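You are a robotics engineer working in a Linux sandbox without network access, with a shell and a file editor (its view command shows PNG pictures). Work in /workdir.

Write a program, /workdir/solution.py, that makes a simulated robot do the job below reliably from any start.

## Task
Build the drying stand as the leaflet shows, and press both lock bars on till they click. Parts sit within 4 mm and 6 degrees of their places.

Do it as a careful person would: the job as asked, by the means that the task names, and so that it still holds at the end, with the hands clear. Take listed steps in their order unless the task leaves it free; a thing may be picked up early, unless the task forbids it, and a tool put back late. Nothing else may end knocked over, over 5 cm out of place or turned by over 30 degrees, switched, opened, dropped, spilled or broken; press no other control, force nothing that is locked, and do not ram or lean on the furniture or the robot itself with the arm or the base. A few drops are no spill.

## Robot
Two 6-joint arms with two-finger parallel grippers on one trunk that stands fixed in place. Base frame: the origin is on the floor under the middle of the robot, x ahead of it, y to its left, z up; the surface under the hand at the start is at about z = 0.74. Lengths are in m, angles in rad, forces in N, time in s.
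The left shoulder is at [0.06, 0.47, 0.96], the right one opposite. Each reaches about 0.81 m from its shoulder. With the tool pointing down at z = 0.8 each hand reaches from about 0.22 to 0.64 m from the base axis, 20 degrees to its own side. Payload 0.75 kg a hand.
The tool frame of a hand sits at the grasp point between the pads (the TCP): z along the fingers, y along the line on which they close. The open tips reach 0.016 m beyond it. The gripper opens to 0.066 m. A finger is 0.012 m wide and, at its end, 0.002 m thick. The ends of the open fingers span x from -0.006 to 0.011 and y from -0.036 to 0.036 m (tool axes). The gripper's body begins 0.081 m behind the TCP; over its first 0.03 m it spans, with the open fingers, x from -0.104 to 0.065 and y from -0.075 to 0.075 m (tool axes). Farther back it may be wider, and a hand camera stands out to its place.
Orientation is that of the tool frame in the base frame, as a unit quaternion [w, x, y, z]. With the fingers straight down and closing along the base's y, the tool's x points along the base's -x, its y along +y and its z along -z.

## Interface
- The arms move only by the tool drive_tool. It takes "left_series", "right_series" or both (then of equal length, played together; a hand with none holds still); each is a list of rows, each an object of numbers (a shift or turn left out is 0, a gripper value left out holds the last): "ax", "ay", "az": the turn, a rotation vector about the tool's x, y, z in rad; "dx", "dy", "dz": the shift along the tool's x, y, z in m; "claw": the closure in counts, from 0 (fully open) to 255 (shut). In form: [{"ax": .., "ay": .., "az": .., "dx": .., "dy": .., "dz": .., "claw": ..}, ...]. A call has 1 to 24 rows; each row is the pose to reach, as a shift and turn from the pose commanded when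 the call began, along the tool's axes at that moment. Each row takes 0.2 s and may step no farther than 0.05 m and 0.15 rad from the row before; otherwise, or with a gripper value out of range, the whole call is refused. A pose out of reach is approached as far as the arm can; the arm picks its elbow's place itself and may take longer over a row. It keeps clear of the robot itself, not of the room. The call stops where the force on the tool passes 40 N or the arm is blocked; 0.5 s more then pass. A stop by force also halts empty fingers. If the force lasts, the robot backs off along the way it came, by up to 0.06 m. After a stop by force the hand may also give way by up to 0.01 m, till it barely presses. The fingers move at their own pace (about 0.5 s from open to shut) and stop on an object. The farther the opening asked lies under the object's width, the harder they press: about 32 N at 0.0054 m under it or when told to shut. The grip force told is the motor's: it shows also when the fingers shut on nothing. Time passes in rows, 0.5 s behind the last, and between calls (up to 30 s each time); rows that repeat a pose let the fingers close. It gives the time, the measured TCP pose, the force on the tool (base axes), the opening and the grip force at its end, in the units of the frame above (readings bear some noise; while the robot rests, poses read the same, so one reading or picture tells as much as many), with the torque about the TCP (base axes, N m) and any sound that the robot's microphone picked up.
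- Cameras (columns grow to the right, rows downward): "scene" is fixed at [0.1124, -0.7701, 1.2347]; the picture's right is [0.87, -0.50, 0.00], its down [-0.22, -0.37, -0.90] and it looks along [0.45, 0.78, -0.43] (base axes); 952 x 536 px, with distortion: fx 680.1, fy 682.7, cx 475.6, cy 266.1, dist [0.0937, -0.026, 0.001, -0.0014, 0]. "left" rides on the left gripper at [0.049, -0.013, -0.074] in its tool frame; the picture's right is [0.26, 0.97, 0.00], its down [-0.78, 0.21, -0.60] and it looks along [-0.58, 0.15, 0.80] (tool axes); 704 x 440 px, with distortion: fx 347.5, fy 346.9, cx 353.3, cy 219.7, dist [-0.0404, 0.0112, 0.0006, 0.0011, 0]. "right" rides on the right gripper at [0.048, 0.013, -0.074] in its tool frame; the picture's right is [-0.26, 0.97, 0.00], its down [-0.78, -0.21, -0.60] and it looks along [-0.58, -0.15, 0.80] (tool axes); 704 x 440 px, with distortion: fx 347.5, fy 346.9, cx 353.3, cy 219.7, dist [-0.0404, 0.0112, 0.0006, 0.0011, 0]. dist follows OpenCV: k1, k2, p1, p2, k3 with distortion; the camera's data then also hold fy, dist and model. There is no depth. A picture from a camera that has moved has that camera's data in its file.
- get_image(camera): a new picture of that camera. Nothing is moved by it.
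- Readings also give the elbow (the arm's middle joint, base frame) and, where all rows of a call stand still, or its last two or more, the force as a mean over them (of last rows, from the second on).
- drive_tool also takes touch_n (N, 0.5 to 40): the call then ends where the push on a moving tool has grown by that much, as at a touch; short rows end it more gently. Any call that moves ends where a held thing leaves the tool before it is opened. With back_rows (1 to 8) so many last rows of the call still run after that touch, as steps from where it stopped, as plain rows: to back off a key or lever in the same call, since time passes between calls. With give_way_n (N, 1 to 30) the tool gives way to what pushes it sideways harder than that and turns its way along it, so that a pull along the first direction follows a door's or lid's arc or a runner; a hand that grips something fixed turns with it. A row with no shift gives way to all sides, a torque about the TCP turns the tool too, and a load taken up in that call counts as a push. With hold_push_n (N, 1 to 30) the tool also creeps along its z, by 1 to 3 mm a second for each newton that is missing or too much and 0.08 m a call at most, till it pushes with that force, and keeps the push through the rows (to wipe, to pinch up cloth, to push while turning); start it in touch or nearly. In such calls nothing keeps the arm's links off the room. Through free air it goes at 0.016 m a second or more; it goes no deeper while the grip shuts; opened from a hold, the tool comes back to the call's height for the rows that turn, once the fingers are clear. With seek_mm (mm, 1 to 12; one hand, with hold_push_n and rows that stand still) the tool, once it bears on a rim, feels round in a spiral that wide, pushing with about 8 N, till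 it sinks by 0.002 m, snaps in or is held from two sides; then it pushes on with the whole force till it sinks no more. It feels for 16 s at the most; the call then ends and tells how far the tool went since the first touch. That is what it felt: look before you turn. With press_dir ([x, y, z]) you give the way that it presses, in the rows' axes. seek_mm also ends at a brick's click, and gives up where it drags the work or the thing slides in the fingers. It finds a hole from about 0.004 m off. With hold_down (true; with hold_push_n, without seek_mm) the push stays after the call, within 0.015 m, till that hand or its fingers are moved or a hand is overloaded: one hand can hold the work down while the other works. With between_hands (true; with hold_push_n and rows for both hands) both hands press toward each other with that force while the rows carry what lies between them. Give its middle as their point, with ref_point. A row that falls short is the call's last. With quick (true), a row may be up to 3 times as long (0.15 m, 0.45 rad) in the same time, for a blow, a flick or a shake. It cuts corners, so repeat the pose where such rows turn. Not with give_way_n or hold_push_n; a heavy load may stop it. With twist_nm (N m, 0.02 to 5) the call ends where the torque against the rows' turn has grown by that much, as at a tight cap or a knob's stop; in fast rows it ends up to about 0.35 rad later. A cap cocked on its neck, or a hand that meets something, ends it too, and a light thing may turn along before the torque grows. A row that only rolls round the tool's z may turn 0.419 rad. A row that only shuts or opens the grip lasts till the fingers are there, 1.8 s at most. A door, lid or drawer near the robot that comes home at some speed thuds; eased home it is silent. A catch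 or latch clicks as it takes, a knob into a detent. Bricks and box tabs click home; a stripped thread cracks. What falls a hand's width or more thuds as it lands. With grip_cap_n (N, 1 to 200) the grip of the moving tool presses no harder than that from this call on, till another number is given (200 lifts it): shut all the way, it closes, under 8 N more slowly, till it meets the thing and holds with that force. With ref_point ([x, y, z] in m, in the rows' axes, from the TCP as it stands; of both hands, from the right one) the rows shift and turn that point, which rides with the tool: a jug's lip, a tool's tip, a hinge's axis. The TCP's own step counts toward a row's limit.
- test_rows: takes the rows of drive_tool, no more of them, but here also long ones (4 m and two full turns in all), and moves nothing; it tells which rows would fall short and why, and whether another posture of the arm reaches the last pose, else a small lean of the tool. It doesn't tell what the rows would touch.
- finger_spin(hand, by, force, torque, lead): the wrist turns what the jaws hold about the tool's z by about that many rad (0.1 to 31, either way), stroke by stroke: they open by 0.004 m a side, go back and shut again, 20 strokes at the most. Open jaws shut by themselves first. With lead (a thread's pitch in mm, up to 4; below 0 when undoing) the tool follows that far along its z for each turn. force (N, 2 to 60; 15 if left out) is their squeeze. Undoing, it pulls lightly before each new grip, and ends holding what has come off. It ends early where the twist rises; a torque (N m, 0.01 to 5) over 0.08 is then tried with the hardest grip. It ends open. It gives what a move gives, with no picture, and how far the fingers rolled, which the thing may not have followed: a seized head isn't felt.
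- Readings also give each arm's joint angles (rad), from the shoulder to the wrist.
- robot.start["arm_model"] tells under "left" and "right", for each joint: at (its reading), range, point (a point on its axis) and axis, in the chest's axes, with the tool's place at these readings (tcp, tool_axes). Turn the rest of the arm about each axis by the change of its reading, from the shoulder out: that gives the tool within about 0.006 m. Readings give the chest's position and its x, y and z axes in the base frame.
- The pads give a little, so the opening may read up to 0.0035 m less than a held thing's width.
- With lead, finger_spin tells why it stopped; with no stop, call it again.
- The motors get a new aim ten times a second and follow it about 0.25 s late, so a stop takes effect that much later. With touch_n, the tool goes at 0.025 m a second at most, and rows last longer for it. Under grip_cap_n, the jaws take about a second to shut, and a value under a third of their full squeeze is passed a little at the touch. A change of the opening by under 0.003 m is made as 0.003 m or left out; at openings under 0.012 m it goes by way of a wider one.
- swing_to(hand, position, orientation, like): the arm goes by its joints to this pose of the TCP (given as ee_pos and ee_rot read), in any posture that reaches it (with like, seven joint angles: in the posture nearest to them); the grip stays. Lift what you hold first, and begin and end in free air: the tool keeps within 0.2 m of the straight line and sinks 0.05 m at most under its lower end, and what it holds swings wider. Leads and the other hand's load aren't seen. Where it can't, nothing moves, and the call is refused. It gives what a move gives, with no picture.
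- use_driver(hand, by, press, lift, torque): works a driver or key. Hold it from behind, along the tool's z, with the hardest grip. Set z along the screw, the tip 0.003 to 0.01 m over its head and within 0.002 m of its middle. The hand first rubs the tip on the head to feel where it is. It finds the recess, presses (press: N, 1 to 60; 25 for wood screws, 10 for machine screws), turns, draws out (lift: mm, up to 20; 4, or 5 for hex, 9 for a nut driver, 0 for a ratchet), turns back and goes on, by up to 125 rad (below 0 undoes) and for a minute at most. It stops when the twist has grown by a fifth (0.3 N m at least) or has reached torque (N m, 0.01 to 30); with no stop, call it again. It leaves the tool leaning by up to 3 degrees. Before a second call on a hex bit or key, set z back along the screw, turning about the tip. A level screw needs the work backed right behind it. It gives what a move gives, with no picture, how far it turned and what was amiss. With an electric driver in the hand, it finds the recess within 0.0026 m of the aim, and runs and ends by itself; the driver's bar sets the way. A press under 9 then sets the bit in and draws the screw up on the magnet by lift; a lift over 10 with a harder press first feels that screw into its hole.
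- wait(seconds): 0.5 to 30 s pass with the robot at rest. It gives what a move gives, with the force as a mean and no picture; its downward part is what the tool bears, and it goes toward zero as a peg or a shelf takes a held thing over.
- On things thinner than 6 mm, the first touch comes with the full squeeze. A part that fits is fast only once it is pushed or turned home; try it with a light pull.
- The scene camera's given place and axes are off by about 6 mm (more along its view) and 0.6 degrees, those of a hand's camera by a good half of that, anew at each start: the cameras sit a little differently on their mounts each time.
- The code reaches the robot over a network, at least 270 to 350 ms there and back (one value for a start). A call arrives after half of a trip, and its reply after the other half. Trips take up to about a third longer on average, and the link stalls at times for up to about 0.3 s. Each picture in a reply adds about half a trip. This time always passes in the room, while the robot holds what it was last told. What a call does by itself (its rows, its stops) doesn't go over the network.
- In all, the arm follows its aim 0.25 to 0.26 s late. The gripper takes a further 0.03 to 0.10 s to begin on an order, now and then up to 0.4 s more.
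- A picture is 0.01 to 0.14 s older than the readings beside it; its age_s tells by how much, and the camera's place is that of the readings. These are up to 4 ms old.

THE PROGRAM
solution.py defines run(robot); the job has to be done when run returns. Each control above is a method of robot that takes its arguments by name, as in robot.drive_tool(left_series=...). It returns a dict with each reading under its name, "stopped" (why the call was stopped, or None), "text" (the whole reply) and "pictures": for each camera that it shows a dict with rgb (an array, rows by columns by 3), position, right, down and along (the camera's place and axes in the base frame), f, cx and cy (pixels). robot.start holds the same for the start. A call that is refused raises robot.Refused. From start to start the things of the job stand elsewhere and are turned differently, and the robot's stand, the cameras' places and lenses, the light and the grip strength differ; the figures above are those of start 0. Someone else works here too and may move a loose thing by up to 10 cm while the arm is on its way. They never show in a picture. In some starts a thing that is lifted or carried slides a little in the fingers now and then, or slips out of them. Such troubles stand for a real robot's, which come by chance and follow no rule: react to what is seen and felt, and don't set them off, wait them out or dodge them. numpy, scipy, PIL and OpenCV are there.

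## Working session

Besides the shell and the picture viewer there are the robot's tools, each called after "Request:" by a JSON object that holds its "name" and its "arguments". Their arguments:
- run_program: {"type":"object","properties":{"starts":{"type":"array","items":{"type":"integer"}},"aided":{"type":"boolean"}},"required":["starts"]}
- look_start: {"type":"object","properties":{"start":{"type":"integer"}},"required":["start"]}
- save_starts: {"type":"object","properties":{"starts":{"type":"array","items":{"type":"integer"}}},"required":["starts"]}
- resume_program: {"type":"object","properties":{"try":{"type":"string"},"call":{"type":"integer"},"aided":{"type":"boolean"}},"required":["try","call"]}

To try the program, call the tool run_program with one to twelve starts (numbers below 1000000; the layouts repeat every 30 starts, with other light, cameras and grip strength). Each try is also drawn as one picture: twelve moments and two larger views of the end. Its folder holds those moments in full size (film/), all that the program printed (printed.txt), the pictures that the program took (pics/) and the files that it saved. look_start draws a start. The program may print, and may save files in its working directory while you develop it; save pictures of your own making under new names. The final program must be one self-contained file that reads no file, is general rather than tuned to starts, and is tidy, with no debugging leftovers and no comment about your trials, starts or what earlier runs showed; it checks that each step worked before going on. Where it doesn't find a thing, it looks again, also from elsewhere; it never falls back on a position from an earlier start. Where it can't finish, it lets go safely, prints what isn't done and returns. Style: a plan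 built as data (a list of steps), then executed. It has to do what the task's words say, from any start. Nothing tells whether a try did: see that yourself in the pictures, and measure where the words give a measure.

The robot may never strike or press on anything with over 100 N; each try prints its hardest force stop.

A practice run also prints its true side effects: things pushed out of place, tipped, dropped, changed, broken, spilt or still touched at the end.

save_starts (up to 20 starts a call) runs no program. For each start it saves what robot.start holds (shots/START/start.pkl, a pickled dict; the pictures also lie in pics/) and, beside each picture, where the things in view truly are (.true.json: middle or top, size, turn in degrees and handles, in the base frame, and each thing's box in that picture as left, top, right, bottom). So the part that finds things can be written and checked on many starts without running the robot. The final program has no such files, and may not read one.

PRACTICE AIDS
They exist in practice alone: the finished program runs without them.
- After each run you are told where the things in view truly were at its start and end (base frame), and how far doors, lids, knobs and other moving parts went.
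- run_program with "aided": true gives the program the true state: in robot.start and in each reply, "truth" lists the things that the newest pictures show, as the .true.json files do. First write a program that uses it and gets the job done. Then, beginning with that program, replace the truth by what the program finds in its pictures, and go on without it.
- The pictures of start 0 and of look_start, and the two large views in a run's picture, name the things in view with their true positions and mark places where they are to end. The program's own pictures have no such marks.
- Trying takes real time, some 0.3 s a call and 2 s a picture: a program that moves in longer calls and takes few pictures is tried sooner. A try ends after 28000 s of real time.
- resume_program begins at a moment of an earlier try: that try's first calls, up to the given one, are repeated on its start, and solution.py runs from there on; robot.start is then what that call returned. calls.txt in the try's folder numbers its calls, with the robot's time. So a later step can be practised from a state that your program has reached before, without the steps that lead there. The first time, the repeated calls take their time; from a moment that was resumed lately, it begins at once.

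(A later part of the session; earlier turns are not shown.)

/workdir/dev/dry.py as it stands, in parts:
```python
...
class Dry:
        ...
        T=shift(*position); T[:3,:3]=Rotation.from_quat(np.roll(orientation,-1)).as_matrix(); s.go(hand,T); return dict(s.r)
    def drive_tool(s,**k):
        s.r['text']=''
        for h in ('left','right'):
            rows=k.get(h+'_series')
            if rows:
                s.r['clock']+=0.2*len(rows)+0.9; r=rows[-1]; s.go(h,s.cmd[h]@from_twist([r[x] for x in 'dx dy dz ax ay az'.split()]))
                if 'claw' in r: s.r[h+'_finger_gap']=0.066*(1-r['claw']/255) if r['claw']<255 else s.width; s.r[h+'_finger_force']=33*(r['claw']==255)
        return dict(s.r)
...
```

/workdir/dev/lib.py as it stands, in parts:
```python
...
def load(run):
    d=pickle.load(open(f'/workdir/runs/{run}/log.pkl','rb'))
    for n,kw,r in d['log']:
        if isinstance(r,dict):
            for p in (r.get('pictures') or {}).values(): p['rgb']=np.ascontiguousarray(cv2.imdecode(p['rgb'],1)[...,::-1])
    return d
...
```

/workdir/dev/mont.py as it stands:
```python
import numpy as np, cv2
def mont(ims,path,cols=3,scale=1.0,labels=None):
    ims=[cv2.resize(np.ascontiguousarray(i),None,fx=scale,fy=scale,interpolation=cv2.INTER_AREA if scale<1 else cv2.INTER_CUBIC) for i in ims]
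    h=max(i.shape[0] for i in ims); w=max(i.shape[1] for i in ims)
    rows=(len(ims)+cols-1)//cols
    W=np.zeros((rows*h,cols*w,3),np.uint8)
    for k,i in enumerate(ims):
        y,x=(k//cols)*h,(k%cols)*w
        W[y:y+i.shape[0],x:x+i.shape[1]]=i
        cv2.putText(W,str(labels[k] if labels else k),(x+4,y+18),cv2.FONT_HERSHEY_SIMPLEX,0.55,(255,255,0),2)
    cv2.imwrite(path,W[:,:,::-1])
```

```bash
cd /workdir/dev; cat src/j_hands.py src/k_job.py rec.py; cat build.sh rep.sh
```

```text
# --------------------------------------------------------------------------
# Handling: looking, picking up, sliding, lowering and letting go
# --------------------------------------------------------------------------

# Patches to search, in the board's axes: middle (x, y) and half size (x, y).
SEARCH_AREAS = [(0, -0.17, 0.19, 0.11), (-0.02, 0, 0.16, 0.14), (-0.02, 0.21, 0.16, 0.11), (0.1, 0, 0.14, 0.14),
                (-0.12, 0.1, 0.1, 0.15), (-0.12, -0.1, 0.1, 0.15), (0, 0.3, 0.18, 0.06), (0.15, -0.15, 0.1, 0.15),
                (0.15, 0.15, 0.1, 0.15)]


def patch(x, y, half_x, half_y):
    return np.array([(x + i * half_x, y + j * half_y, 30 * MM) for i in np.linspace(-1, 1, 6) for j in np.linspace(-1, 1, 6)])


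def misfit(shape, pose, goal):
    """How far a shape's points lie from where they belong: the most sideways, and upward on average."""
    offsets = apply(pose, shape.vertices) - apply(goal, shape.vertices)
    return np.linalg.norm(offsets[:, :2], axis=1).max(), offsets[:, 2].mean()


class Hands:
    def __init__(self, robot):
        self.world = World()
        self.rig = Rig(robot, self.world)
        self.planner = Planner(self.world)
        self.arms = list(self.world.arms.values())
        self.pictures_taken = collections.Counter()
        for arm in self.arms:
            self.rig.anchor(arm)

    def other(self, arm):
        return self.arms[arm is self.arms[0]]

    def held(self, arm):
        return next((part for part in self.world.parts if part.holder is arm), None)

    def bodies(self, arm, joints):
        """An arm's bodies and its load, at these joint angles."""
        poses, part = arm.poses(joints, arm.gap), self.held(arm)
        load = [Body(part.shape, poses[2] @ part.local)] if part else []
        return [Body(body.shape, pose) for body, pose in zip(arm.bodies, poses)] + load

    def space(self, arm, gap, scenery=True):
        part, other = self.held(arm), self.other(arm)
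        obstacles = self.bodies(other, other.joints) + (self.planner.scenery() if scenery else [])
        return Space(arm, obstacles, gap, part and Body(part.shape, part.local))

    def check_grip(self, arm):
        part = self.held(arm)
        if part and not GRIPS[part.kind].width - 5 * MM < arm.gap < GRIPS[part.kind].width + 3 * MM:
            part.lay(part.pose, 10, 5)
            part.found = False
            raise Trouble(f"the {part.kind} has left the fingers")

    def moved(self, arm, stop):
        self.check_grip(arm)
        if stop:
            raise Trouble(f"the {arm.name} arm was stopped: {stop}")

    def travel(self, arm, joints, gap=None, then=()):
        """Takes an arm to joint angles, first parking the other if that is in the way there or of what then follows."""
        widest = max(arm.gap, gap or 0.0)
        path = None
        if self.space(arm, widest, scenery=False).allows(np.array([joints, *then]), TRAVEL_CLEARANCE):
            path = self.space(arm, widest).route(arm.joints, joints)
        if path is None and joints is not PARKED:
            self.park(self.other(arm))
            path = self.space(arm, widest).route(arm.joints, joints)
        if path is None:
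            raise Trouble(f"the {arm.name} arm has no free way")
        self.moved(arm, self.rig.follow(arm, path, gap))

    def park(self, arm):
        if np.abs(arm.joints - PARKED).max() > 0.05:
            self.travel(arm, PARKED)

    def glide(self, arm, pose, **options):
        self.moved(arm, self.rig.glide(arm, pose, **options))

    def look(self, *arms):
        """Takes a picture with each of these hands and updates the belief."""
        pictures = [self.rig.photograph(arm) for arm in arms]
        for arm, picture in zip(arms, pictures):
            self.pictures_taken[arm] += 1
            if self.pictures_taken[arm] <= 3 and not self.held(arm):
                self.world.aim_camera(arm, picture)
        return pictures, self.world.absorb(pictures)

    def overlook(self, points, distances, elevations, shunned):
        """Brings the better placed free hand's camera over some points."""
        views = [(*self.planner.viewpoint(arm, points, distances, elevations, self.bodies(self.other(arm), PARKED), shunned), arm)
                 for arm in self.arms if not self.held(arm)]
        _, joints, arm = min(views, key=lambda view: view[0])
        if joints is None:
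            raise Trouble("no camera can get a view")
        self.park(self.other(arm))
        self.travel(arm, joints, WIDEST_GAP)
        return arm

    def search(self, *kinds, rounds=1):
        """Looks from above, here and there, till no thing of these kinds is lost."""
        world, places = self.world, collections.defaultdict(list)
        for area in [(0, 0, 0.24, 0.33)] * 4 + SEARCH_AREAS * rounds:
            whole = area not in SEARCH_AREAS
            if world.lost("board") if whole else world.lost(*kinds):
                points = apply(world.board.pose, patch(*area))
                arm = self.overlook(points, [0.45, 0.52] if whole else [0.28, 0.35, 0.42], [62, 74, 85], places[area])
                places[area].append(arm.camera.pose[:3, 3])
                world.detect(self.look(arm)[0][0])

    def watch(self, arm, points, bodies, shunned=()):
        """Brings a free hand's camera close to some points, if it can get there."""
        _, joints = self.planner.viewpoint(arm, points, [0.16, 0.21, 0.27, 0.35], [25, 38, 52], bodies, shunned)
        if joints is not None:
            path = self.space(arm, WIDEST_GAP).route(arm.joints, joints)
            if path is not None:
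                self.moved(arm, self.rig.follow(arm, path, WIDEST_GAP))

    def grasp(self, move):
        """Closes a hand on a part, looking twice on the way in."""
        arm, part, grip = move.arm, move.part, GRIPS[move.part.kind]
        planned = part.pose
        above, at = arm.solve(planned @ move.pinch @ shift(z=[-APPROACH, 0]))[0]
        roomy = Space(arm, self.planner.scenery(), WIDEST_GAP).allows(above, 12 * MM)
        if not roomy:
            self.rig.grip(arm, grip.opening)
        self.travel(arm, above, WIDEST_GAP if roomy else None, [at])
        for back, stride in [(22 * MM, 8 * MM), (LAST_STRETCH, 5 * MM)]:
            share, count = support(self.look(arm)[1], part)
            if count > 25 and share < POORLY_SEEN:
                part.found = False
            if not part.found or misfit(part.shape, part.pose, planned)[0] > 15 * MM:
                raise Trouble(f"the {part.kind} is not where it was")
            self.glide(arm, part.pose @ move.pinch @ shift(z=-back), stride=stride, gap=grip.opening)
        self.glide(arm, part.pose @ move.pinch, gap=grip.width + 4 * MM)
        if apart(arm.hand.pose, part.pose @ move.pinch)[0] > 1.8 * MM:
            self.glide(arm, part.pose @ move.pinch)
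        if apart(arm.hand.pose, part.pose @ move.pinch)[0] > 4 * MM:
            part.unsettle(5, 3)
            raise Trouble(f"the fingers did not get down beside the {part.kind}")
        self.rig.grip(arm, 0.0)
        part.pinch(arm, move.pinch)
        self.check_grip(arm)

    def pick(self, move):
        self.grasp(move)
        lifted = shift(z=14 * MM) @ move.arm.hand.pose
        self.glide(move.arm, lifted, stride=5 * MM)
        self.glide(move.arm, lifted @ shift(z=-50 * MM), stride=12 * MM)

    def back_off(self, arm):
        """Draws a hand back from the work, along the fingers or upward, whichever has more room."""
        hand, steps = arm.hand.pose, np.linspace(0.25, 1, 4) * APPROACH
        ways = [hand @ shift(z=-steps), shift(z=steps / 2) @ hand @ shift(z=-steps / 2), shift(z=steps) @ hand]
        rooms = []
        for way in ways:
            joints, strain = arm.solve(way)
            rooms.append(self.space(arm, arm.gap).clearance(joints, 2 * MM).sum() - np.isinf(strain).sum())
        self.glide(arm, ways[np.argmax(rooms)][-1], stride=10 * MM)

    def open_fingers(self, arm, gap):
        self.rig.follow(arm, [arm.joints])
        self.rig.grip(arm, gap)

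    def slide_base(self, move):
        """Pinches the base's end wall and draws the base along a path."""
        arm, base = move.arm, move.part
        self.park(self.other(arm))
        self.grasp(move)
        path = arm.solve(shift(z=1.5 * MM) @ move.goal @ invert(base.local))[0]
        stop = self.rig.follow(arm, path)
        reached = base.pose
        self.open_fingers(arm, GRIPS["base"].opening + 3 * MM)
        base.lay(shift(*reached[:2, 3], BOARD_Z) @ turn("z", heading(reached)), 5, 4)
        self.back_off(arm)
        self.look(arm)
        self.moved(arm, stop)

    def placing(self, arm, goals, goal_costs=0.0):
        """The goal, and the twin of it, that a hand can best bring its load to."""
        part = self.held(arm)
        twins = GRIPS[part.kind].twins
        hands = np.reshape(goals, (-1, 1, 4, 4)) @ twins @ invert(part.local)
        costs = reach(arm, hands) + np.reshape(goal_costs, (-1, 1))
        costs = self.planner.approachable(arm, part.kind, shift(z=2 * MM) @ hands, costs, self.planner.scenery())
        if not np.isfinite(costs).any():
            raise Trouble(f"the {part.kind} can't be put down as it is held")
        goal, twin = np.unravel_index(costs.argmin(), costs.shape)
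        return np.reshape(goals, (-1, 4, 4))[goal], twins[twin]

    def lay_down(self, arm, goals, goal_costs=0.0):
        """Lays what a hand holds flat at the best of some spots."""
        part = self.held(arm)
        goal, twin = self.placing(arm, goals, goal_costs)
        above, at = arm.solve(shift(z=[HOVER + 10 * MM, 0]) @ goal @ twin @ invert(part.local))[0]
        self.travel(arm, above, then=[at])
        part.unsettle(2, 1.5)
        self.look(arm)
        self.glide(arm, goal @ twin @ invert(part.local), stride=5 * MM)
        self.open_fingers(arm, GRIPS[part.kind].opening)
        part.lay(goal, 4, 3)
        self.back_off(arm)
        self.look(arm)

    def insert(self, arm, seat):
        """Lowers what a hand holds into a seat of the stand, watched by both cameras, and lets go."""
        part, base, watcher = self.held(arm), self.world.base, self.other(arm)
        entry, twin = ENTRY[part.kind], self.placing(arm, base.pose @ seat)[1]

        def hand(height):
            return shift(z=height) @ base.pose @ seat @ twin @ invert(part.local)

        def miss():
            offsets = apply(part.pose @ invert(twin), LEADS[part.kind]) - apply(base.pose @ seat, LEADS[part.kind])
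            return np.linalg.norm(offsets[:, :2], axis=1).max(), offsets[:, 2].max()

        above, at = arm.solve(hand([entry + HOVER, 0]))[0]
        self.travel(arm, above, then=[at])
        points = part.shape.probes[part.shape.probes[:, 2] < 60 * MM]
        self.watch(watcher, apply(shift(z=entry + 5 * MM) @ base.pose @ seat, points[::1 + len(points) // 30]),
                   self.bodies(arm, above) + self.bodies(arm, at) + self.bodies(arm, arm.solve(hand(0) @ shift(z=-APPROACH))[0]))
        part.unsettle(2, 1.5)
        self.look(arm, watcher)
        self.glide(arm, hand(entry + 8 * MM))
        for _ in range(6):
            part.unsettle(0.3, 0.2)
            self.look(arm, watcher)
            for _ in range(4):
                self.glide(arm, hand(entry + 2.5 * MM), stride=4 * MM)
                if miss()[0] < 0.7 * MM:
                    break
            self.glide(arm, hand(max(entry - 6 * MM, -1 * MM)), stride=4 * MM)
            part.unsettle(0.5, 0.5)
            base.unsettle(0.3, 0.1)
            self.look(arm, watcher)
            if miss()[1] < entry - 2.5 * MM:
                break
            self.glide(arm, shift(z=5 * MM) @ arm.hand.pose)
        else:
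            raise Trouble(f"the {part.kind} does not go in")
        self.glide(arm, hand(0), stride=4 * MM, push=-5 * UP)
        if part.kind == "bar":
            self.press(arm, part)
        self.open_fingers(arm, GRIPS[part.kind].opening)
        part.put(part.pose @ invert(twin), spread(1.5, 1.2))
        part.holder = None
        part.attach(base)
        base.unsettle(1, 0.5)
        self.back_off(arm)
        self.look(arm, watcher)

    def press(self, arm, bar):
        """Pushes down, harder each time, till the bar clicks."""
        for force in (18, 28, 36):
            if self.rig.clicks <= sum(part.clicked for part in self.world.parts):
                self.rig.follow(arm, [arm.joints], push=-force * UP)
        bar.clicked = self.rig.clicks > sum(part.clicked for part in self.world.parts)


# --------------------------------------------------------------------------
# The job
# --------------------------------------------------------------------------

class Job(Hands):
    def __init__(self, robot):
        super().__init__(robot)
        self.arranged = set()

    def occupant(self, kind, seat):
        """The part that sits in a seat, if any."""
        goal = self.world.base.pose @ seat
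        for part in self.world.known():
            if part.kind == kind:
                offset = invert(goal) @ part.pose
                straight = abs(offset[0, 0]) > np.cos(3.5 * DEG) and (kind == "rail" or offset[2, 2] > np.cos(3.5 * DEG))
                if straight and np.linalg.norm(offset[:3, 3]) < 3 * MM:
                    return part
        return None

    def seated(self, kind):
        return [part for part in (self.occupant(kind, seat) for seat in SEATS[kind]) if part]

    def has_overview(self):
        return not self.world.lost("board", "base")

    def survey(self):
        self.look(*self.arms)
        self.search(*KIT)

    def is_arranged(self, *kinds):
        return kinds in self.arranged

    def arrange(self, *kinds):
        move = self.planner.base_move(kinds)
        if move:
            self.slide_base(move)
        self.arranged.add(kinds)

    def has_fitted(self, kind, count):
        return len(self.seated(kind)) >= count

    def fit(self, kind, _):
        world, planner = self.world, self.planner
        if world.lost(kind):
            self.search(kind)
        loose = [part for part in world.known() if part.kind == kind and part not in self.seated(kind)]
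        if not loose:
            raise Trouble(f"no loose {kind} is to be seen")
        seats = [seat for seat in SEATS[kind] if not self.occupant(kind, seat)]
        move, index = planner.next_move(loose, [world.base.pose @ seat for seat in seats])
        if move.cost == np.inf:
            raise Trouble(f"no hand can bring the {kind} to its place")
        self.pick(move)
        if index is None:
            self.lay_down(move.arm, move.goal)
        else:
            self.insert(move.arm, seats[index])

    def recover(self):
        for arm in self.arms:
            part = self.held(arm)
            if part:
                self.glide(arm, shift(z=HOVER) @ arm.hand.pose)
                self.lay_down(arm, self.planner.spots(part, 25 * MM, 12 * MM)[0])
            elif not self.space(arm, WIDEST_GAP).allows(arm.joints, 15 * MM):
                self.back_off(arm)

    def is_clear(self):
        return all(np.abs(arm.joints - PARKED).max() <= 0.05 for arm in self.arms)

    def clear(self):
        for arm in self.arms:
            self.park(arm)


Step = collections.namedtuple("Step", "name check action arguments")

PLAN = [
    Step("find the parts", Job.has_overview, Job.survey, ()),
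    Step("bring the base's recess within reach", Job.is_arranged, Job.arrange, ("tray",)),
    Step("lay the tray into the base", Job.has_fitted, Job.fit, ("tray", 1)),
    Step("bring the base within reach of both hands", Job.is_arranged, Job.arrange, ("upright", "rail", "bar")),
    *(Step(f"stand upright {count} in its slot", Job.has_fitted, Job.fit, ("upright", count)) for count in (1, 2)),
    *(Step(f"lay rail {count} into its notches", Job.has_fitted, Job.fit, ("rail", count)) for count in (1, 2, 3, 4)),
    *(Step(f"set lock bar {count} on its pegs", Job.has_fitted, Job.fit, ("bar", count)) for count in (1, 2)),
    Step("take the hands clear", Job.is_clear, Job.clear, ()),
]
TRIES_PER_STEP = 4


def run(robot):
    job, tries = Job(robot), collections.Counter()
    while True:
        undone = [each for each in PLAN if not each.check(job, *each.arguments)]
        if not undone or tries[undone[0]] == TRIES_PER_STEP:
            break
        tries[undone[0]] += 1
        try:
            job.recover()
            undone[0].action(job, *undone[0].arguments)
        except Trouble as trouble:
            print(f"{undone[0].name}: {trouble}")
    print("Not done: " + "; ".join(each.name for each in undone) if undone else "The stand is built.")


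# ---- development recorder
import pickle as _pickle, traceback as _tb, time as _time
def _frames(W):
    F=[W.board,*W.parts]
    for a in W.arms.values(): F+=[a.root,a.linkage,a.flange,a.hand,a.camera,*a.fingers,*a.links]
    return F
def snap(W):
    F=_frames(W)
    return dict(state=W.belief.state,fr=[(f.nominal.copy(),F.index(f.parent) if f.parent else None) for f in F],
        th=[(t.found,t.holder and t.holder.name,t.clicked) for t in [W.board,*W.parts]],arms={n:(a.joints.copy(),a.gap,W.greys.get(a)) for n,a in W.arms.items()})
def restore(W,s):
    F=_frames(W); W.belief.state=s['state']
    for f,(n,p) in zip(F,s['fr']): f.nominal=n.copy(); f.parent=None if p is None else F[p]
    for t,(f,h,c) in zip([W.board,*W.parts],s['th']): t.found=f; t.holder=W.arms[h] if h else None; t.clicked=c
    for n,(q,g,gr) in s['arms'].items():
        a=W.arms[n]; a.linkage.read(q); a.set_gap(g)
        if gr is not None: W.greys[a]=gr
    return W
class Rec:
    def __init__(s,robot):
        s._r=robot; s.start=robot.start; s.Refused=robot.Refused; s.log=[('start',{},s._small(robot.start))]; s.looks=[]; s.ev=[]; s.clock=0
    def _small(s,r):
        r=dict(r)
        if r.get('pictures'): r['pictures']={k:dict(p,rgb=cv2.imencode('.jpg',p['rgb'][...,::-1],[cv2.IMWRITE_JPEG_QUALITY,95,cv2.IMWRITE_JPEG_SAMPLING_FACTOR,0x111111])[1]) for k,p in r['pictures'].items()}
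        return r
    def note(s,t): s.ev.append('c%d L%d t%.0f %s'%(len(s.log)-1,len(s.looks),s.clock,t))
    def __getattr__(s,n):
        def f(**kw):
            try: r=getattr(s._r,n)(**kw)
            except s.Refused as e: s.log.append((n,kw,str(e))); s.note('REFUSED %s %s'%(n,str(e)[:200])); raise
            s.log.append((n,kw,s._small(r))); s.clock=r.get('clock',s.clock)
            if r.get('stopped'): s.note('STOP '+r['stopped'][:200])
            for l in r.get('text','').split('\n'):
                if any(w in l.lower() for w in ('click','thud','sound','microphone','crack')): s.note('SOUND '+l[:200])
            return r
        return f
    def save(s,**kw):
        _pickle.dump(dict(log=s.log,looks=s.looks,**kw),open('log.pkl','wb')); open('events.txt','w').write('\n'.join(s.ev)+'\n')
def _d(x):
    if isinstance(x,ArmModel): return x.name
    if isinstance(x,Transfer):
        H=x.part.pose@x.pinch
        return '%s %s#%d cost %.1f lean %.0f roll %.0f'%(x.arm.name,x.part.kind,x.part.block.start//6-11,x.cost,np.degrees(np.arcsin(H[2,0])),np.degrees(np.arcsin(H[2,1])))
    if isinstance(x,Thing): return x.kind
    if isinstance(x,np.ndarray): return str(x[:3,3].round(3)) if x.shape==(4,4) else ''
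    return str(x)[:30] if isinstance(x,(str,int,float)) else ''
_R=[None]
def _wrap(cls,name):
    f=getattr(cls,name)
    def g(self,*a,**k):
        _R[0].note(name+' '+' '.join(map(_d,a)))
        try: return f(self,*a,**k)
        except Trouble as t:
            if not hasattr(t,'told'): t.told=1; _R[0].note('TROUBLE %s'%t)
            raise
    setattr(cls,name,g)
for _n in 'search grasp slide_base lay_down insert press open_fingers back_off watch arrange fit lock inspect nudge tumble'.split():
    if hasattr(Job,_n): _wrap(Job,_n)
def rel(W,p):
    O=min((invert(W.base.pose@s)@p.pose for s in SEATS[p.kind]),key=lambda O:np.linalg.norm(O[:3,3]))
    if O[0,0]<0: O=O@turn('z',np.pi)
    t=to_twist(O); return '%s[%.1f %.1f %.1f|%.1f %.1f %.1f]'%(p.kind[:3],*t[:3]*1e3,*np.degrees(t[3:]))
_look=Hands.look
def _lk(self,*arms):
    R=_R[0]; W=self.world; before=snap(W); c=len(R.log); t0=_time.process_time()
    P,S=_look(self,*arms)
    R.note('  look %s %.1fs '%('+'.join(a.name[0] for a in arms),_time.process_time()-t0)+' '.join('%s%d:%.2f/%d'%(p.kind[:3],i,*support(S,p)) for i,p in enumerate(W.parts) if support(S,p)[1] and (p.holder or support(S,p)[0]<0.55))
           +' '+' '.join(rel(W,p) for p in W.parts if p.holder and p.kind!='base')+''.join(' LOST:'+p.kind for p in W.lost('board',*KIT))[:60])
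    R.looks.append(dict(call=c,arms=[a.name for a in arms],before=before,after=snap(W)))
    return P,S
Hands.look=_lk
_gl=Hands.glide
def _g(self,arm,pose,**k):
    try: _gl(self,arm,pose,**k)
    finally:
        p=self.held(arm); _R[0].note('    glide err %s F %s gap %.1f %s'%(((arm.hand.pose-pose)[:3,3]*1e3).round(1),self.rig.force(arm).round(),arm.gap*1e3,rel(self.world,p) if p and p.kind!='base' else ''))
Hands.glide=_g
_init=Job.__init__
def _i(self,robot): robot.job=self; _init(self,robot)
Job.__init__=_i
_run=run
def run(robot):
    R=_R[0]=Rec(robot)
    try: _run(R)
    except Exception: R.note(_tb.format_exc()); print(_tb.format_exc()[-600:])
    finally:
        W=R.job.world; R.note('END '+' '.join(rel(W,p) for p in W.parts[1:] if p.parent is W.base)); R.save(end=snap(W)); print(' '*2500)
#!/bin/bash
# build.sh [final] | build.sh [extra dev file]
cd /workdir/dev
if [ "$1" = final ]; then cat src/[a-x]_*.py > ../solution.py; else cat src/[a-x]_*.py rec.py $1 > ../solution.py; fi
python -c "import ast;ast.parse(open('/workdir/solution.py').read())"; wc -l ../solution.py
#!/bin/bash
cd /workdir/runs
for d in $(ls -d $1_start* | sort -t t -k3 -n); do echo "== ${d#*start} $(grep -c ' grasp ' $d/events.txt) grasps $(grep -c SOUND $d/events.txt) sounds $(grep -h '^The stand\|^Not done' $d/printed.txt | cut -c1-50) $(tail -1 $d/events.txt | cut -d' ' -f1-3)"; grep -h 'TROUBLE\|STOP\|REFUSED\|Error' $d/events.txt | cut -c1-130 | head -${2:-5}; done
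```

View /workdir/dev/leaf.png

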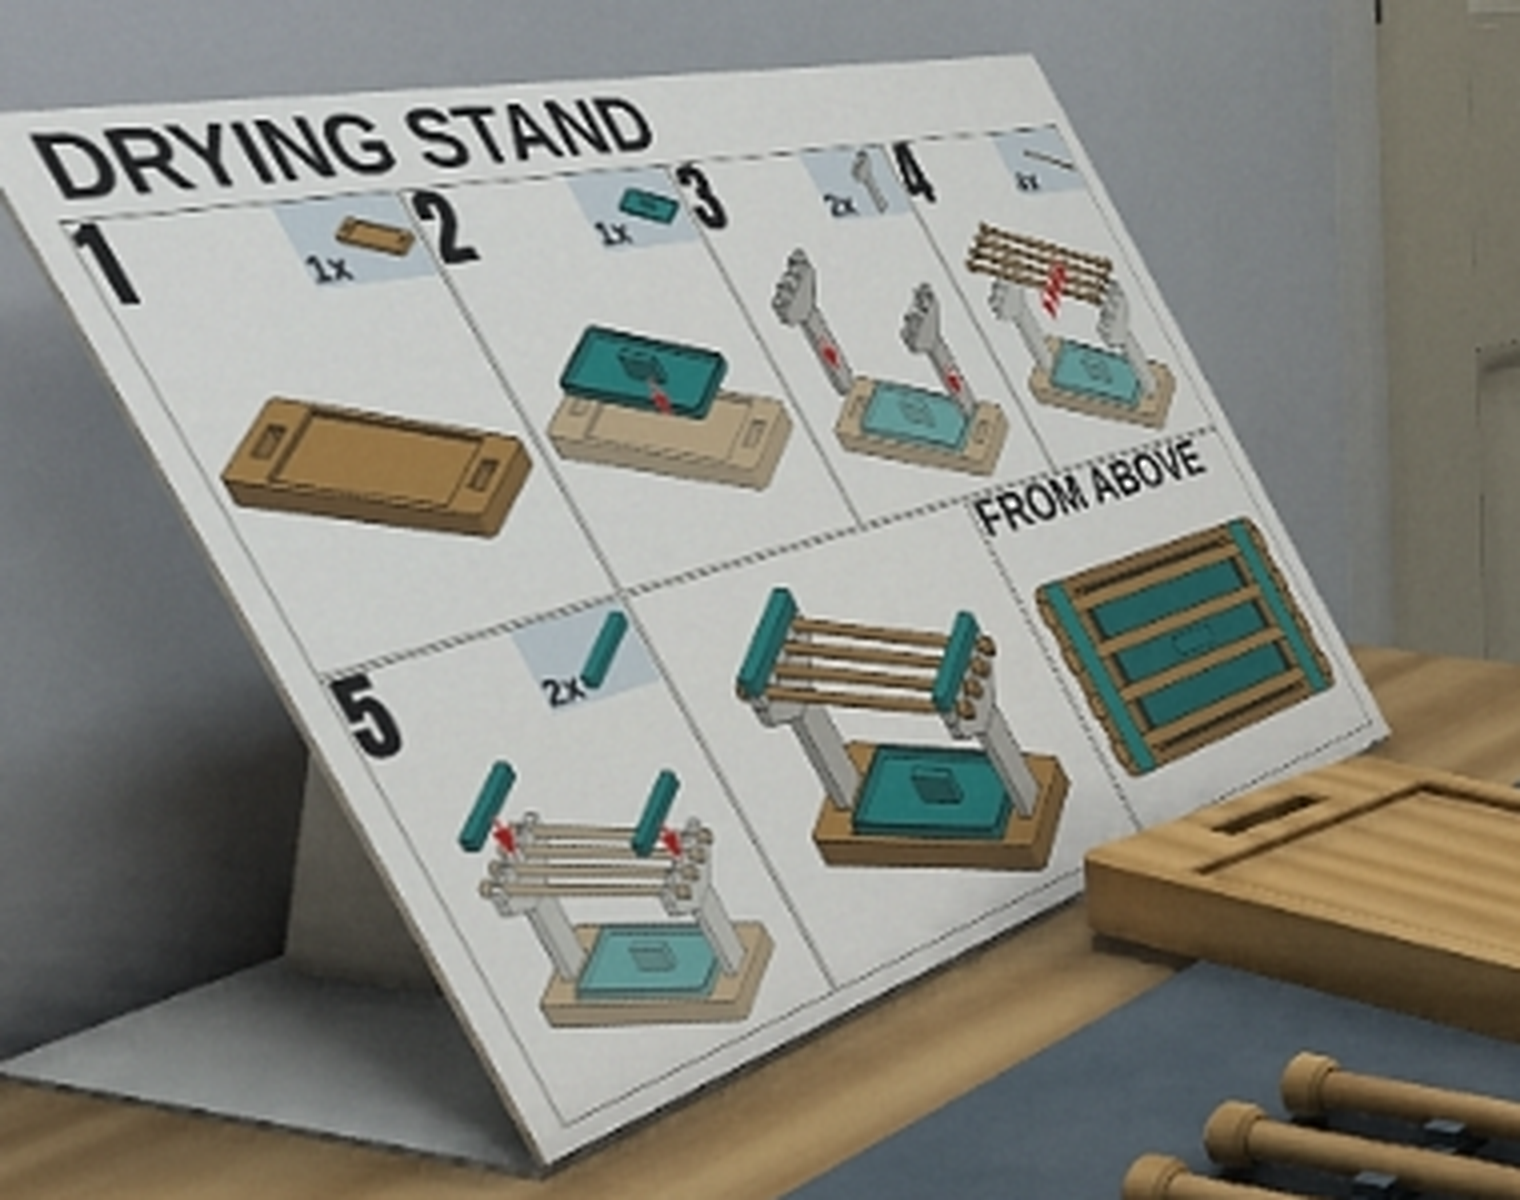

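```bash
cd /workdir/runs; ls; grep -n "bar" 011_start2/events.txt | tail -50 | cut -c1-170; cat ../dev/v.py ../dev/lib.py ../dev/ed.py
```

```text
003_start0
004_start0
004_start2
004_start4
004_start7
005_start2
005_start28
005_start9
006_start23
006_start7
007_start23
007_start7
008_start23
009_start0
009_start10
009_start11
009_start13
009_start16
009_start17
009_start24
009_start27
009_start29
009_start5
009_start6
009_start7
010_start1
010_start2
010_start25
010_start4
010_start7
010_start8
011_start0
011_start13
011_start17
011_start2
011_start24
011_start7
2:c4 L1 t2 search base tray upright bar rail
184:c250 L51 t524 grasp left bar#5 cost 0.7 lean -28 roll -0
190:c259 L53 t545     glide err [-0.8 -0.1 -1.3] F [ 2. -5. -2.] gap 14.8 bar[-15.8 -166.3 -151.1|-0.1 0.1 0.2]
191:c260 L53 t547     glide err [-0.6  0.5 -0.6] F [ 2. -4. -1.] gap 14.8 bar[-16.2 -189.5 -106.3|0.0 0.1 0.3]
194:c264 L53 t556   look l+r 1.2s upr3:0.51/231 bar5:0.69/196 bar[-1.8 2.1 40.4|-0.1 0.2 0.3]
195:c265 L54 t561     glide err [-0.2  0.1 -1.4] F [ 6. -6.  1.] gap 14.8 bar[-0.1 -0.2 13.6|-0.1 0.1 0.1]
196:c267 L54 t561   look l+r 0.8s bar5:0.69/202 bar[-0.2 -0.1 13.9|-0.0 -0.1 0.1]
197:c268 L55 t564     glide err [ 0.7 -0.1 -0.3] F [ 6. -8.  1.] gap 14.8 bar[0.1 0.7 9.2|-0.0 -0.1 0.4]
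198:c269 L55 t566     glide err [ 0.2 -0.2 -2.1] F [-1.  1. -2.] gap 14.8 bar[0.2 0.2 7.4|-0.1 -0.1 0.1]
199:c270 L55 t568     glide err [ 0.2  0.  -0.1] F [ 1. -1. -1.] gap 14.8 bar[0.0 0.2 1.0|0.0 -0.2 0.3]
200:c272 L55 t568   look l+r 0.8s bar5:0.72/202 bar[-0.3 0.4 0.8|0.2 -0.2 0.1]
201:c273 L56 t572     glide err [0.  0.2 0.3] F [ 3. -4.  8.] gap 14.8 bar[-0.2 0.1 0.4|0.1 -0.1 -0.0]
202:c273 L56 t572 press left bar
207:c281 L57 t582 grasp right bar#4 cost 0.5 lean -15 roll -0
213:c290 L59 t604     glide err [ 0.2  0.3 -0.6] F [ 2.  4. -2.] gap 14.8 bar[16.0 -165.0 -150.0|-0.1 -0.1 -0.1]
214:c291 L59 t607     glide err [-0.2 -0.9 -1.8] F [ 0.  1. -2.] gap 14.8 bar[17.2 -178.2 -102.8|-0.4 -0.5 0.1]
217:c295 L59 t617   look r+l 0.5s bar4:0.86/208 bar[0.2 0.6 38.3|0.2 0.1 -0.2]
218:c296 L60 t620     glide err [ 0.3 -0.2  1.6] F [ 2.  2. -0.] gap 14.8 bar[0.2 0.3 16.6|-0.1 -0.1 -0.1]
219:c298 L60 t620   look r+l 1.0s upr2:0.47/180 bar4:0.86/201 bar[0.4 0.5 16.7|-0.0 -0.2 -0.1]
220:c299 L61 t624     glide err [-0.3  0.1  1.2] F [-1. -1. -2.] gap 14.8 bar[-0.1 -0.3 10.7|-0.0 0.1 -0.1]
221:c300 L61 t626     glide err [-0.1  0.2  0.7] F [-0. -1. -1.] gap 14.8 bar[-0.2 -0.2 1.7|-0.2 -0.1 0.1]
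222:c302 L61 t626   look r+l 0.9s upr2:0.44/138 bar4:0.87/199 bar[-0.3 0.2 1.5|-0.3 -0.2 0.2]
223:c303 L62 t630     glide err [0.7 0.3 0.4] F [1. 0. 4.] gap 14.8 bar[-0.3 0.7 0.4|0.1 -0.0 -0.0]
224:c303 L62 t630 press right bar
229:c313 L63 t652 END tra[0.9 0.3 -0.5|-0.4 -0.1 0.2] upr[-0.1 -0.3 -0.4|-0.2 0.2 0.2] upr[-0.6 -0.2 -0.6|-0.1 0.4 0.2] bar[0.5 -0.3 -0.2|0.0 -1.2 -0.2] bar[-0.8 -0.4 -0.
"v.py RUN look-indices... [r = recompute absorb, d = also detect]"
from lib import *
_s=open('/workdir/dev/rec.py').read(); exec(_s[:_s.index('class Rec')]); exec(_s[_s.index('def rel('):_s.index('_look=Hands')])
def at(d,k,when='before'):
    L=d['looks'][k]; W=restore(World(),L[when]); P=[]; tp=[]
    for i,n in enumerate(L['arms']):
        r=d['log'][L['call']+i][2]; a=W.arms[n]
        if when=='before': a.hand.loosen(spread(0.1,0.06))
        P.append(W.develop(a,r['pictures'][n])); tp+=r.get('truth',[])
    return W,P,tp
def over(W,P,scale=1):
    S=W.sight(P,W.known())
    for x in S: x.match(1.2)
    return [drawS(p,S,scale) for p in P]
if __name__=='__main__':
    ims=[]; A=sys.argv[1:]
    for a in A:
        if '_' in a: d=load(a.replace('_','_start'))
        if not a.isdigit(): continue
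        W,P,tp=at(d,int(a),'before' if 'r' in A or 'd' in A else 'after')
        if 'r' in A or 'd' in A: W.absorb(P)
        if 'd' in A: W.detect(P[0])
        ims+=[bright(p.rgb,g=0.8) for p in P] if 'raw' in A else over(W,P)
    mont(ims,'m0.png',3 if len(ims)>4 else 2,0.85 if len(ims)>4 else 1)
import glob, os, sys, pickle, json, time
os.environ.setdefault('OPENBLAS_NUM_THREADS','1')
for _f in sorted(glob.glob(os.path.dirname(os.path.abspath(__file__))+'/src/[a-x]_*.py')): exec(compile(open(_f).read(),_f,'exec'))
from mont import mont
np.set_printoptions(suppress=True,linewidth=200,precision=4)
def camT(p):
    u,s,vt=np.linalg.svd(np.array([p['right'],p['down'],p['along']]).T); T=shift(*p['position']); T[:3,:3]=u@vt; return T
KIND={'bamboo stand base':'base','drip tray':'tray','stand upright':'upright','bamboo rail':'rail','lock bar':'bar','stand parts board':'board'}
def true_poses(th):
    out={}
    for t in th:
        k=KIND.get(t['name'])
        if not k: continue
        T=shift(*t['centre'])@turn('z',t['yaw']*DEG)
        if k=='upright': T=shift(*t['centre'])@turn('y',np.pi/2)@shift(z=-0.0815)
        elif k=='board': T=shift(*t['centre'][:2],0.746)
        elif k!='rail': T=T@shift(z=-t['size'][2]/2)
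        out[(k,tuple(t['centre']))]=(k,T)
    return list(out.values())
def drawS(pic,S,scale=1):
    im=cv2.resize(np.clip(pic.rgb,0,255).astype(np.uint8),None,fx=scale,fy=scale,interpolation=cv2.INTER_CUBIC)
    for s in S:
        if s.picture is not pic or not len(s): continue
        u,n,_=s.lay_out(); f=getattr(s,'found',np.zeros(len(u)))
        for a,b in zip((u+0.5)*scale-0.5,f):
            if abs(a).max()<5000: cv2.circle(im,(int(a[0]*8),int(a[1]*8)),7,(255,0,255) if b>0.5 else (255,255,0),-1,cv2.LINE_AA,3)
    return im
def wire(im,pic,frames,scale=1,col=(0,255,0)):
    for f in frames:
        u,z=pic.project(apply(f.pose,f.shape.probes))
        for a in ((u+0.5)*scale-0.5)[(z>0.01)&pic.holds(u,0)]: cv2.circle(im,(int(a[0]*8),int(a[1]*8)),8,col,-1,cv2.LINE_AA,3)
    return im
def bright(rgb,scale=1,g=0.6): return cv2.resize(np.clip(255*(np.asarray(rgb)/255.)**g,0,255).astype(np.uint8),None,fx=scale,fy=scale,interpolation=cv2.INTER_CUBIC)
def q_of(r,h): return np.delete(np.array(r[h+'_joint angles']),2)
def shot_truth(s):
    th={}
    for f in glob.glob(f'/workdir/shots/{s}/pics/*.true.json'):
        j=json.load(open(f)); j=j if isinstance(j,list) else j.get('things',j)
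        for t in j: th[(t['name'],tuple(t['centre']))]=t
    return true_poses(th.values())
def errs(W,tp):
    out=[]
    for t in [W.board]+W.parts:
        if not t.found: out.append(t.kind[:3]+' --'); continue
        c=apply(t.pose,t.shape.middle); e=[np.linalg.norm(apply(T,t.shape.middle)-c) for k,T in tp if k==t.kind]
        out.append('%s %.0f/%.2f'%(t.kind[:3],1e3*min(e or [0]),getattr(t,'note',[0])[0]))
    return ' '.join(out)
def load(run):
    d=pickle.load(open(f'/workdir/runs/{run}/log.pkl','rb'))
    for n,kw,r in d['log']:
        if isinstance(r,dict):
            for p in (r.get('pictures') or {}).values(): p['rgb']=np.ascontiguousarray(cv2.imdecode(p['rgb'],1)[...,::-1])
    return d
S9=[0,5,6,7,10,11,13,16,17,24,27,29]
def true_world(s,W=None):
    W=W or World(); tp=shot_truth(s)
    for k,T in tp:
        t=W.lost(k)[0]; t.put(T); t.found=True
    return W
def xyy(T): return '(%.3f %.3f %.0f)'%(T[0,3],T[1,3],heading(T)/DEG)
def sub(f,a,b,n=1):
    import glob
    p=glob.glob(f'/workdir/dev/src/{f}_*.py')[0] if len(f)==1 else '/workdir/dev/'+f
    s=open(p).read()
    assert s.count(a)>=1,(f,a)
    assert n!=1 or s.count(a)==1,('multi',f,a)
    open(p,'w').write(s.replace(a,b))
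def cut(f,a,b,new):
    "replace from marker a up to (not including) marker b"
    import glob
    p=glob.glob(f'/workdir/dev/src/{f}_*.py')[0]
    s=open(p).read(); assert s.count(a)==1,(f,a,s.count(a))
    i=s.index(a); j=s.index(b,i+1) if b else len(s)
    open(p,'w').write(s[:i]+new+s[j:])
```

```bash
cd /workdir/dev; cat > t.py <<'E'
from lib import *
d=load('011_start2')
print(d['log'][276][2].keys()); print(d['log'][276][2]['text'][:1500])
for i in list(range(269,279))+list(range(299,309)):
    n,kw,r=d['log'][i]
    if n=='drive_tool':
        h=[k for k in kw if 'series' in k][0][:-7]
        print(i,h,r[h+'_ee_pos'],r[h+'_force'],r[h+'_finger_gap'],r['text'][:100].replace('\n','|'))
import collections
print(collections.Counter(k for n,kw,r in d['log'] if isinstance(r,dict) for k in r))
print([t for t in d['log'][310][2].get('truth',[]) if 'lock' in t['name']])
E
python t.py; tail -20 ../runs/011_start2/printed.txt | cut -c1-400
```

```text
dict_keys(['stopped', 'text', 'clock', 'left_ee_pos', 'left_ee_rot', 'left_force', 'left_wrist_torque', 'left_finger_gap', 'left_finger_force', 'left_joint angles', 'left_elbow', 'right_ee_pos', 'right_ee_rot', 'right_force', 'right_wrist_torque', 'right_finger_gap', 'right_finger_force', 'right_joint angles', 'right_elbow', "left joints allow a turn about the tool's z of", 'chest position', 'chest axes', 'heard', 'truth', 'pictures'])
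clock: 576.3
left_ee_pos: [0.4782, 0.0674, 0.9271]
left_ee_rot: [0.236, 0.029, 0.971, 0.024]
left_force: [0.6, -0.3, 16.5]
left_wrist_torque: [-0.25, -0.05, -0.05]
left_finger_gap: 0.0148
left_finger_force: 32.7
left_joint angles: [0.897, 0.651, 0.0, 1.115, -0.433, 1.127, 0.976]
left_elbow: [0.203, 0.2911, 1.163]
right_ee_pos: [0.4229, -0.0932, 1.0148]
right_ee_rot: [-0.363, 0.696, -0.089, 0.614]
right_force: [-1.2, 0.8, -0.3]
right_wrist_torque: [0.04, -0.1, -0.07]
right_finger_gap: 0.066
right_finger_force: 0.1
right_joint angles: [1.03, 0.29, 0.0, 2.1, -2.374, 0.997, 0.168]
right_elbow: [0.134, -0.3479, 1.2299]
left joints allow a turn about the tool's z of: [4.014, -2.094]
chest position: [-0.0001, -0.0, 0.9599]
chest axes: [[1.0, 0.0, 0.0003], [0.0, 1.0, 0.0001], [-0.0003, -0.0001, 1.0]]
heard: snap
269 left [0.4783, 0.0653, 0.9347] [-0.9, 0.8, -1.8] 0.0148 clock: 566.3|left_ee_pos: [0.4783, 0.0653, 0.9347]|left_ee_rot: [0.236, 0.032, 0.971, 0.021]|left_fo
270 left [0.4784, 0.0656, 0.9283] [1.2, -1.0, -1.3] 0.0148 clock: 568.0|left_ee_pos: [0.4784, 0.0656, 0.9283]|left_ee_rot: [0.237, 0.03, 0.971, 0.02]|left_forc
273 left [0.4782, 0.0655, 0.9278] [2.6, -4.2, 7.6] 0.0148 clock: 571.7|left_ee_pos: [0.4782, 0.0655, 0.9278]|left_ee_rot: [0.236, 0.031, 0.971, 0.021]|left_fo
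274 left [0.4782, 0.0664, 0.9277] [-4.0, 5.0, 9.4] 0.0148 clock: 573.3|left_ee_pos: [0.4782, 0.0664, 0.9277]|left_ee_rot: [0.236, 0.032, 0.971, 0.023]|left_fo
275 left [0.4784, 0.0669, 0.9276] [2.1, -4.2, 13.6] 0.0148 clock: 574.8|left_ee_pos: [0.4784, 0.0669, 0.9276]|left_ee_rot: [0.236, 0.03, 0.971, 0.024]|left_for
276 left [0.4782, 0.0674, 0.9271] [0.6, -0.3, 16.5] 0.0148 clock: 576.3|left_ee_pos: [0.4782, 0.0674, 0.9271]|left_ee_rot: [0.236, 0.029, 0.971, 0.024]|left_fo
277 left [0.478, 0.0671, 0.9274] [-1.2, 1.7, -2.1] 0.0148 clock: 577.8|left_ee_pos: [0.478, 0.0671, 0.9274]|left_ee_rot: [0.234, 0.029, 0.972, 0.022]|left_for
278 left [0.4781, 0.0671, 0.9275] [-0.5, 0.0, -1.0] 0.0258 clock: 579.3|left_ee_pos: [0.4781, 0.0671, 0.9275]|left_ee_rot: [0.235, 0.029, 0.971, 0.022]|left_fo
299 right [0.4807, -0.1462, 0.9401] [-1.1, -1.3, -1.5] 0.0148 clock: 624.3|left_ee_pos: [0.4495, 0.024, 1.0061]|left_ee_rot: [0.341, 0.816, 0.466, 0.009]|left_for
300 right [0.4808, -0.1462, 0.9311] [-0.3, -0.6, -1.2] 0.0148 clock: 626.2|left_ee_pos: [0.4495, 0.0239, 1.0063]|left_ee_rot: [0.341, 0.816, 0.466, 0.009]|left_fo
303 right [0.4812, -0.1462, 0.9299] [1.2, 0.2, 4.3] 0.0148 clock: 629.8|left_ee_pos: [0.4496, 0.0239, 1.0065]|left_ee_rot: [0.341, 0.816, 0.466, 0.009]|left_fo
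304 right [0.4807, -0.1471, 0.9298] [-5.5, -5.6, 7.3] 0.0148 clock: 631.3|left_ee_pos: [0.4496, 0.0239, 1.0066]|left_ee_rot: [0.342, 0.816, 0.466, 0.009]|left_fo
305 right [0.4803, -0.1486, 0.9296] [7.8, 5.5, 15.9] 0.0148 clock: 632.8|left_ee_pos: [0.4498, 0.0241, 1.0069]|left_ee_rot: [0.342, 0.816, 0.466, 0.009]|left_fo
306 right [0.4805, -0.1495, 0.9288] [3.8, 2.9, 18.7] 0.0148 clock: 634.3|left_ee_pos: [0.4498, 0.0241, 1.007]|left_ee_rot: [0.342, 0.816, 0.466, 0.009]|left_for
307 right [0.4804, -0.149, 0.9291] [4.3, 4.6, 1.2] 0.0148 clock: 635.7|left_ee_pos: [0.4498, 0.0241, 1.0071]|left_ee_rot: [0.342, 0.816, 0.466, 0.009]|left_fo
308 right [0.4802, -0.1485, 0.9293] [3.5, 1.9, 0.6] 0.0258 clock: 638.2|left_ee_pos: [0.4498, 0.0241, 1.0072]|left_ee_rot: [0.342, 0.816, 0.466, 0.009]|left_fo
Counter({'stopped': 314, 'text': 314, 'truth': 314, 'pictures': 314, 'clock': 214, 'left_ee_pos': 214, 'left_ee_rot': 214, 'left_force': 214, 'left_wrist_torque': 214, 'left_finger_gap': 214, 'left_finger_force': 214, 'left_joint angles': 214, 'left_elbow': 214, 'right_ee_pos': 214, 'right_ee_rot': 214, 'right_force': 214, 'right_wrist_torque': 214, 'right_finger_gap': 214, 'right_finger_force': 214, 'right_joint angles': 214, 'right_elbow': 214, 'chest position': 214, 'chest axes': 214, "left joints allow a turn about the tool's z of": 118, 'taken': 100, "right joints allow a turn about the tool's z of": 93, 'left_mean force': 33, 'right_mean force': 33, 'heard': 2, 'arm_model': 1})
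[{'name': 'lock bar', 'centre': [0.483, 0.06, 0.916], 'size': [0.016, 0.13, 0.014], 'yaw': -90.0, 'tilt': 0, 'foot_top_z': [0.909, 0.923]}, {'name': 'lock bar', 'centre': [0.483, -0.14, 0.916], 'size': [0.016, 0.13, 0.014], 'yaw': -90.0, 'tilt': 0, 'foot_top_z': [0.909, 0.923]}]
The stand is built.
                                                                                                                                                                                                                                                                                                                                                                                                                
```

```bash
cd /workdir/dev; cat > t.py <<'E'
from lib import *
for f in sorted(glob.glob('/workdir/runs/01[01]_*/log.pkl')):
    d=pickle.load(open(f,'rb'))
    print(f.split('/')[3],[(i,r['heard']) for i,(n,kw,r) in enumerate(d['log']) if isinstance(r,dict) and 'heard' in r])
E
python t.py; cd ../runs; sed -n 1,400p 011_start24/events.txt | grep -n "" | sed -n '/c30[0-9] /,$p' | cut -c1-175 | head -70
```

```text
010_start1 []
010_start2 []
010_start25 []
010_start4 []
010_start7 []
010_start8 []
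011_start0 []
011_start13 []
011_start17 []
011_start2 [(276, 'snap'), (306, 'snap')]
011_start24 [(300, 'snap')]
011_start7 []
230:c301 L64 t599 open_fingers right 0.026000000000000002
231:c303 L64 t602 back_off right
232:c304 L64 t605     glide err [-2.   1.3  2.2] F [5. 7. 3.] gap 25.8 
233:c306 L64 t605   look r+l 0.5s  
234:c306 L65 t605 grasp left bar#4 cost 0.4 lean 0 roll -0
235:c310 L65 t620   look l 0.1s  
236:c311 L66 t623     glide err [0.3 0.6 0.4] F [ 0. -1. -2.] gap 26.1 
237:c312 L66 t623   look l 0.2s  
238:c313 L67 t626     glide err [-0.5  1.7 -0.4] F [-3.  4.  0.] gap 26.1 
239:c314 L67 t627     glide err [ 0.3  0.2 -0.5] F [-1.  1. -2.] gap 20.1 
240:c316 L67 t630     glide err [ 0.2  0.4 -0.3] F [-3.  5. -1.] gap 14.7 bar[-15.6 -165.5 -149.9|0.0 0.4 -0.0]
241:c317 L67 t632 STOP stopped in row 5 (left hand): the held thing left the tool; the commanded pose is now the measured one
242:c318 L67 t633     glide err [-0.2  0.6 -5.2] F [ 1. -1. -1.] gap 0.0 
243:c318 L67 t633 search bar
244:c322 L67 t645   look r 0.4s upr2:0.43/108  LOST:bar
245:c322 L68 t645 grasp left bar#4 cost 0.4 lean -0 roll -0
246:c325 L68 t655   look l 0.2s  
247:c326 L69 t658     glide err [ 1.2  0.5 -0.4] F [ 1. -1. -3.] gap 26.1 
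248:c327 L69 t658   look l 0.2s  
249:c328 L70 t661     glide err [ 0.8 -0.4  0.3] F [ 2. -2.  0.] gap 26.1 
250:c329 L70 t662     glide err [-0.1  1.2 -2.3] F [-1.  2. -2.] gap 20.1 
251:c330 L70 t664     glide err [-0.2  0.  -0.4] F [-0.  1. -2.] gap 20.1 
252:c332 L70 t667     glide err [ 0.   0.5 -0.5] F [-1.  0. -2.] gap 14.7 bar[-17.8 -174.1 -150.2|0.0 0.1 -1.3]
253:c333 L70 t669     glide err [-0.7  0.6  0.9] F [-1.  0. -1.] gap 14.7 bar[-17.7 -174.7 -98.9|0.1 -0.0 -0.9]
254:c333 L70 t669 insert left [-0.1    0.     0.164]
255:c335 L70 t679 watch right  
256:c338 L70 t682   look l+r 1.0s bar4:0.77/161 bar[-0.5 0.2 37.9|0.0 0.2 0.1]
257:c339 L71 t686     glide err [ 0.7 -0.5 -1.2] F [ 8. -6.  1.] gap 14.7 bar[0.5 0.7 13.8|-0.0 0.0 0.1]
258:c341 L71 t686   look l+r 0.8s bar4:0.77/156 bar[0.2 0.4 13.6|-0.1 0.2 -0.0]
259:c342 L72 t690     glide err [-0.   0.3 -0.9] F [ 5. -3. -2.] gap 14.7 bar[-0.3 0.0 8.6|0.1 0.1 -0.0]
260:c343 L72 t691     glide err [-0.2  0.1  0.1] F [-5.  3. -2.] gap 14.7 bar[-0.1 -0.3 1.0|-0.3 0.1 0.1]
261:c345 L72 t691   look l+r 0.8s bar4:0.78/154 bar[0.5 -0.2 1.0|-0.2 0.1 0.0]
262:c346 L73 t694     glide err [-0.1 -0.6  0.4] F [ 5. -4. 10.] gap 14.7 bar[0.6 -0.0 0.4|0.1 0.1 -0.1]
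263:c346 L73 t694 press left bar
264:c349 L73 t699 open_fingers left 0.026000000000000002
265:c351 L73 t702 back_off left
266:c352 L73 t705     glide err [ 0.5 -0.6  0.4] F [ 9. -7.  4.] gap 25.8 
267:c354 L73 t705   look l+r 0.9s  
268:c356 L74 t713 END tra[-0.7 -0.5 -0.3|-0.4 -0.0 -0.1] upr[0.1 -0.2 -0.6|-0.1 0.1 -0.0] upr[0.1 -0.4 -0.6|-0.2 -0.0 0.0] bar[0.6 -0.9 1.3|-0.0 0.6 0.1] bar[1.1 -0.2 -0.5|-0.
```

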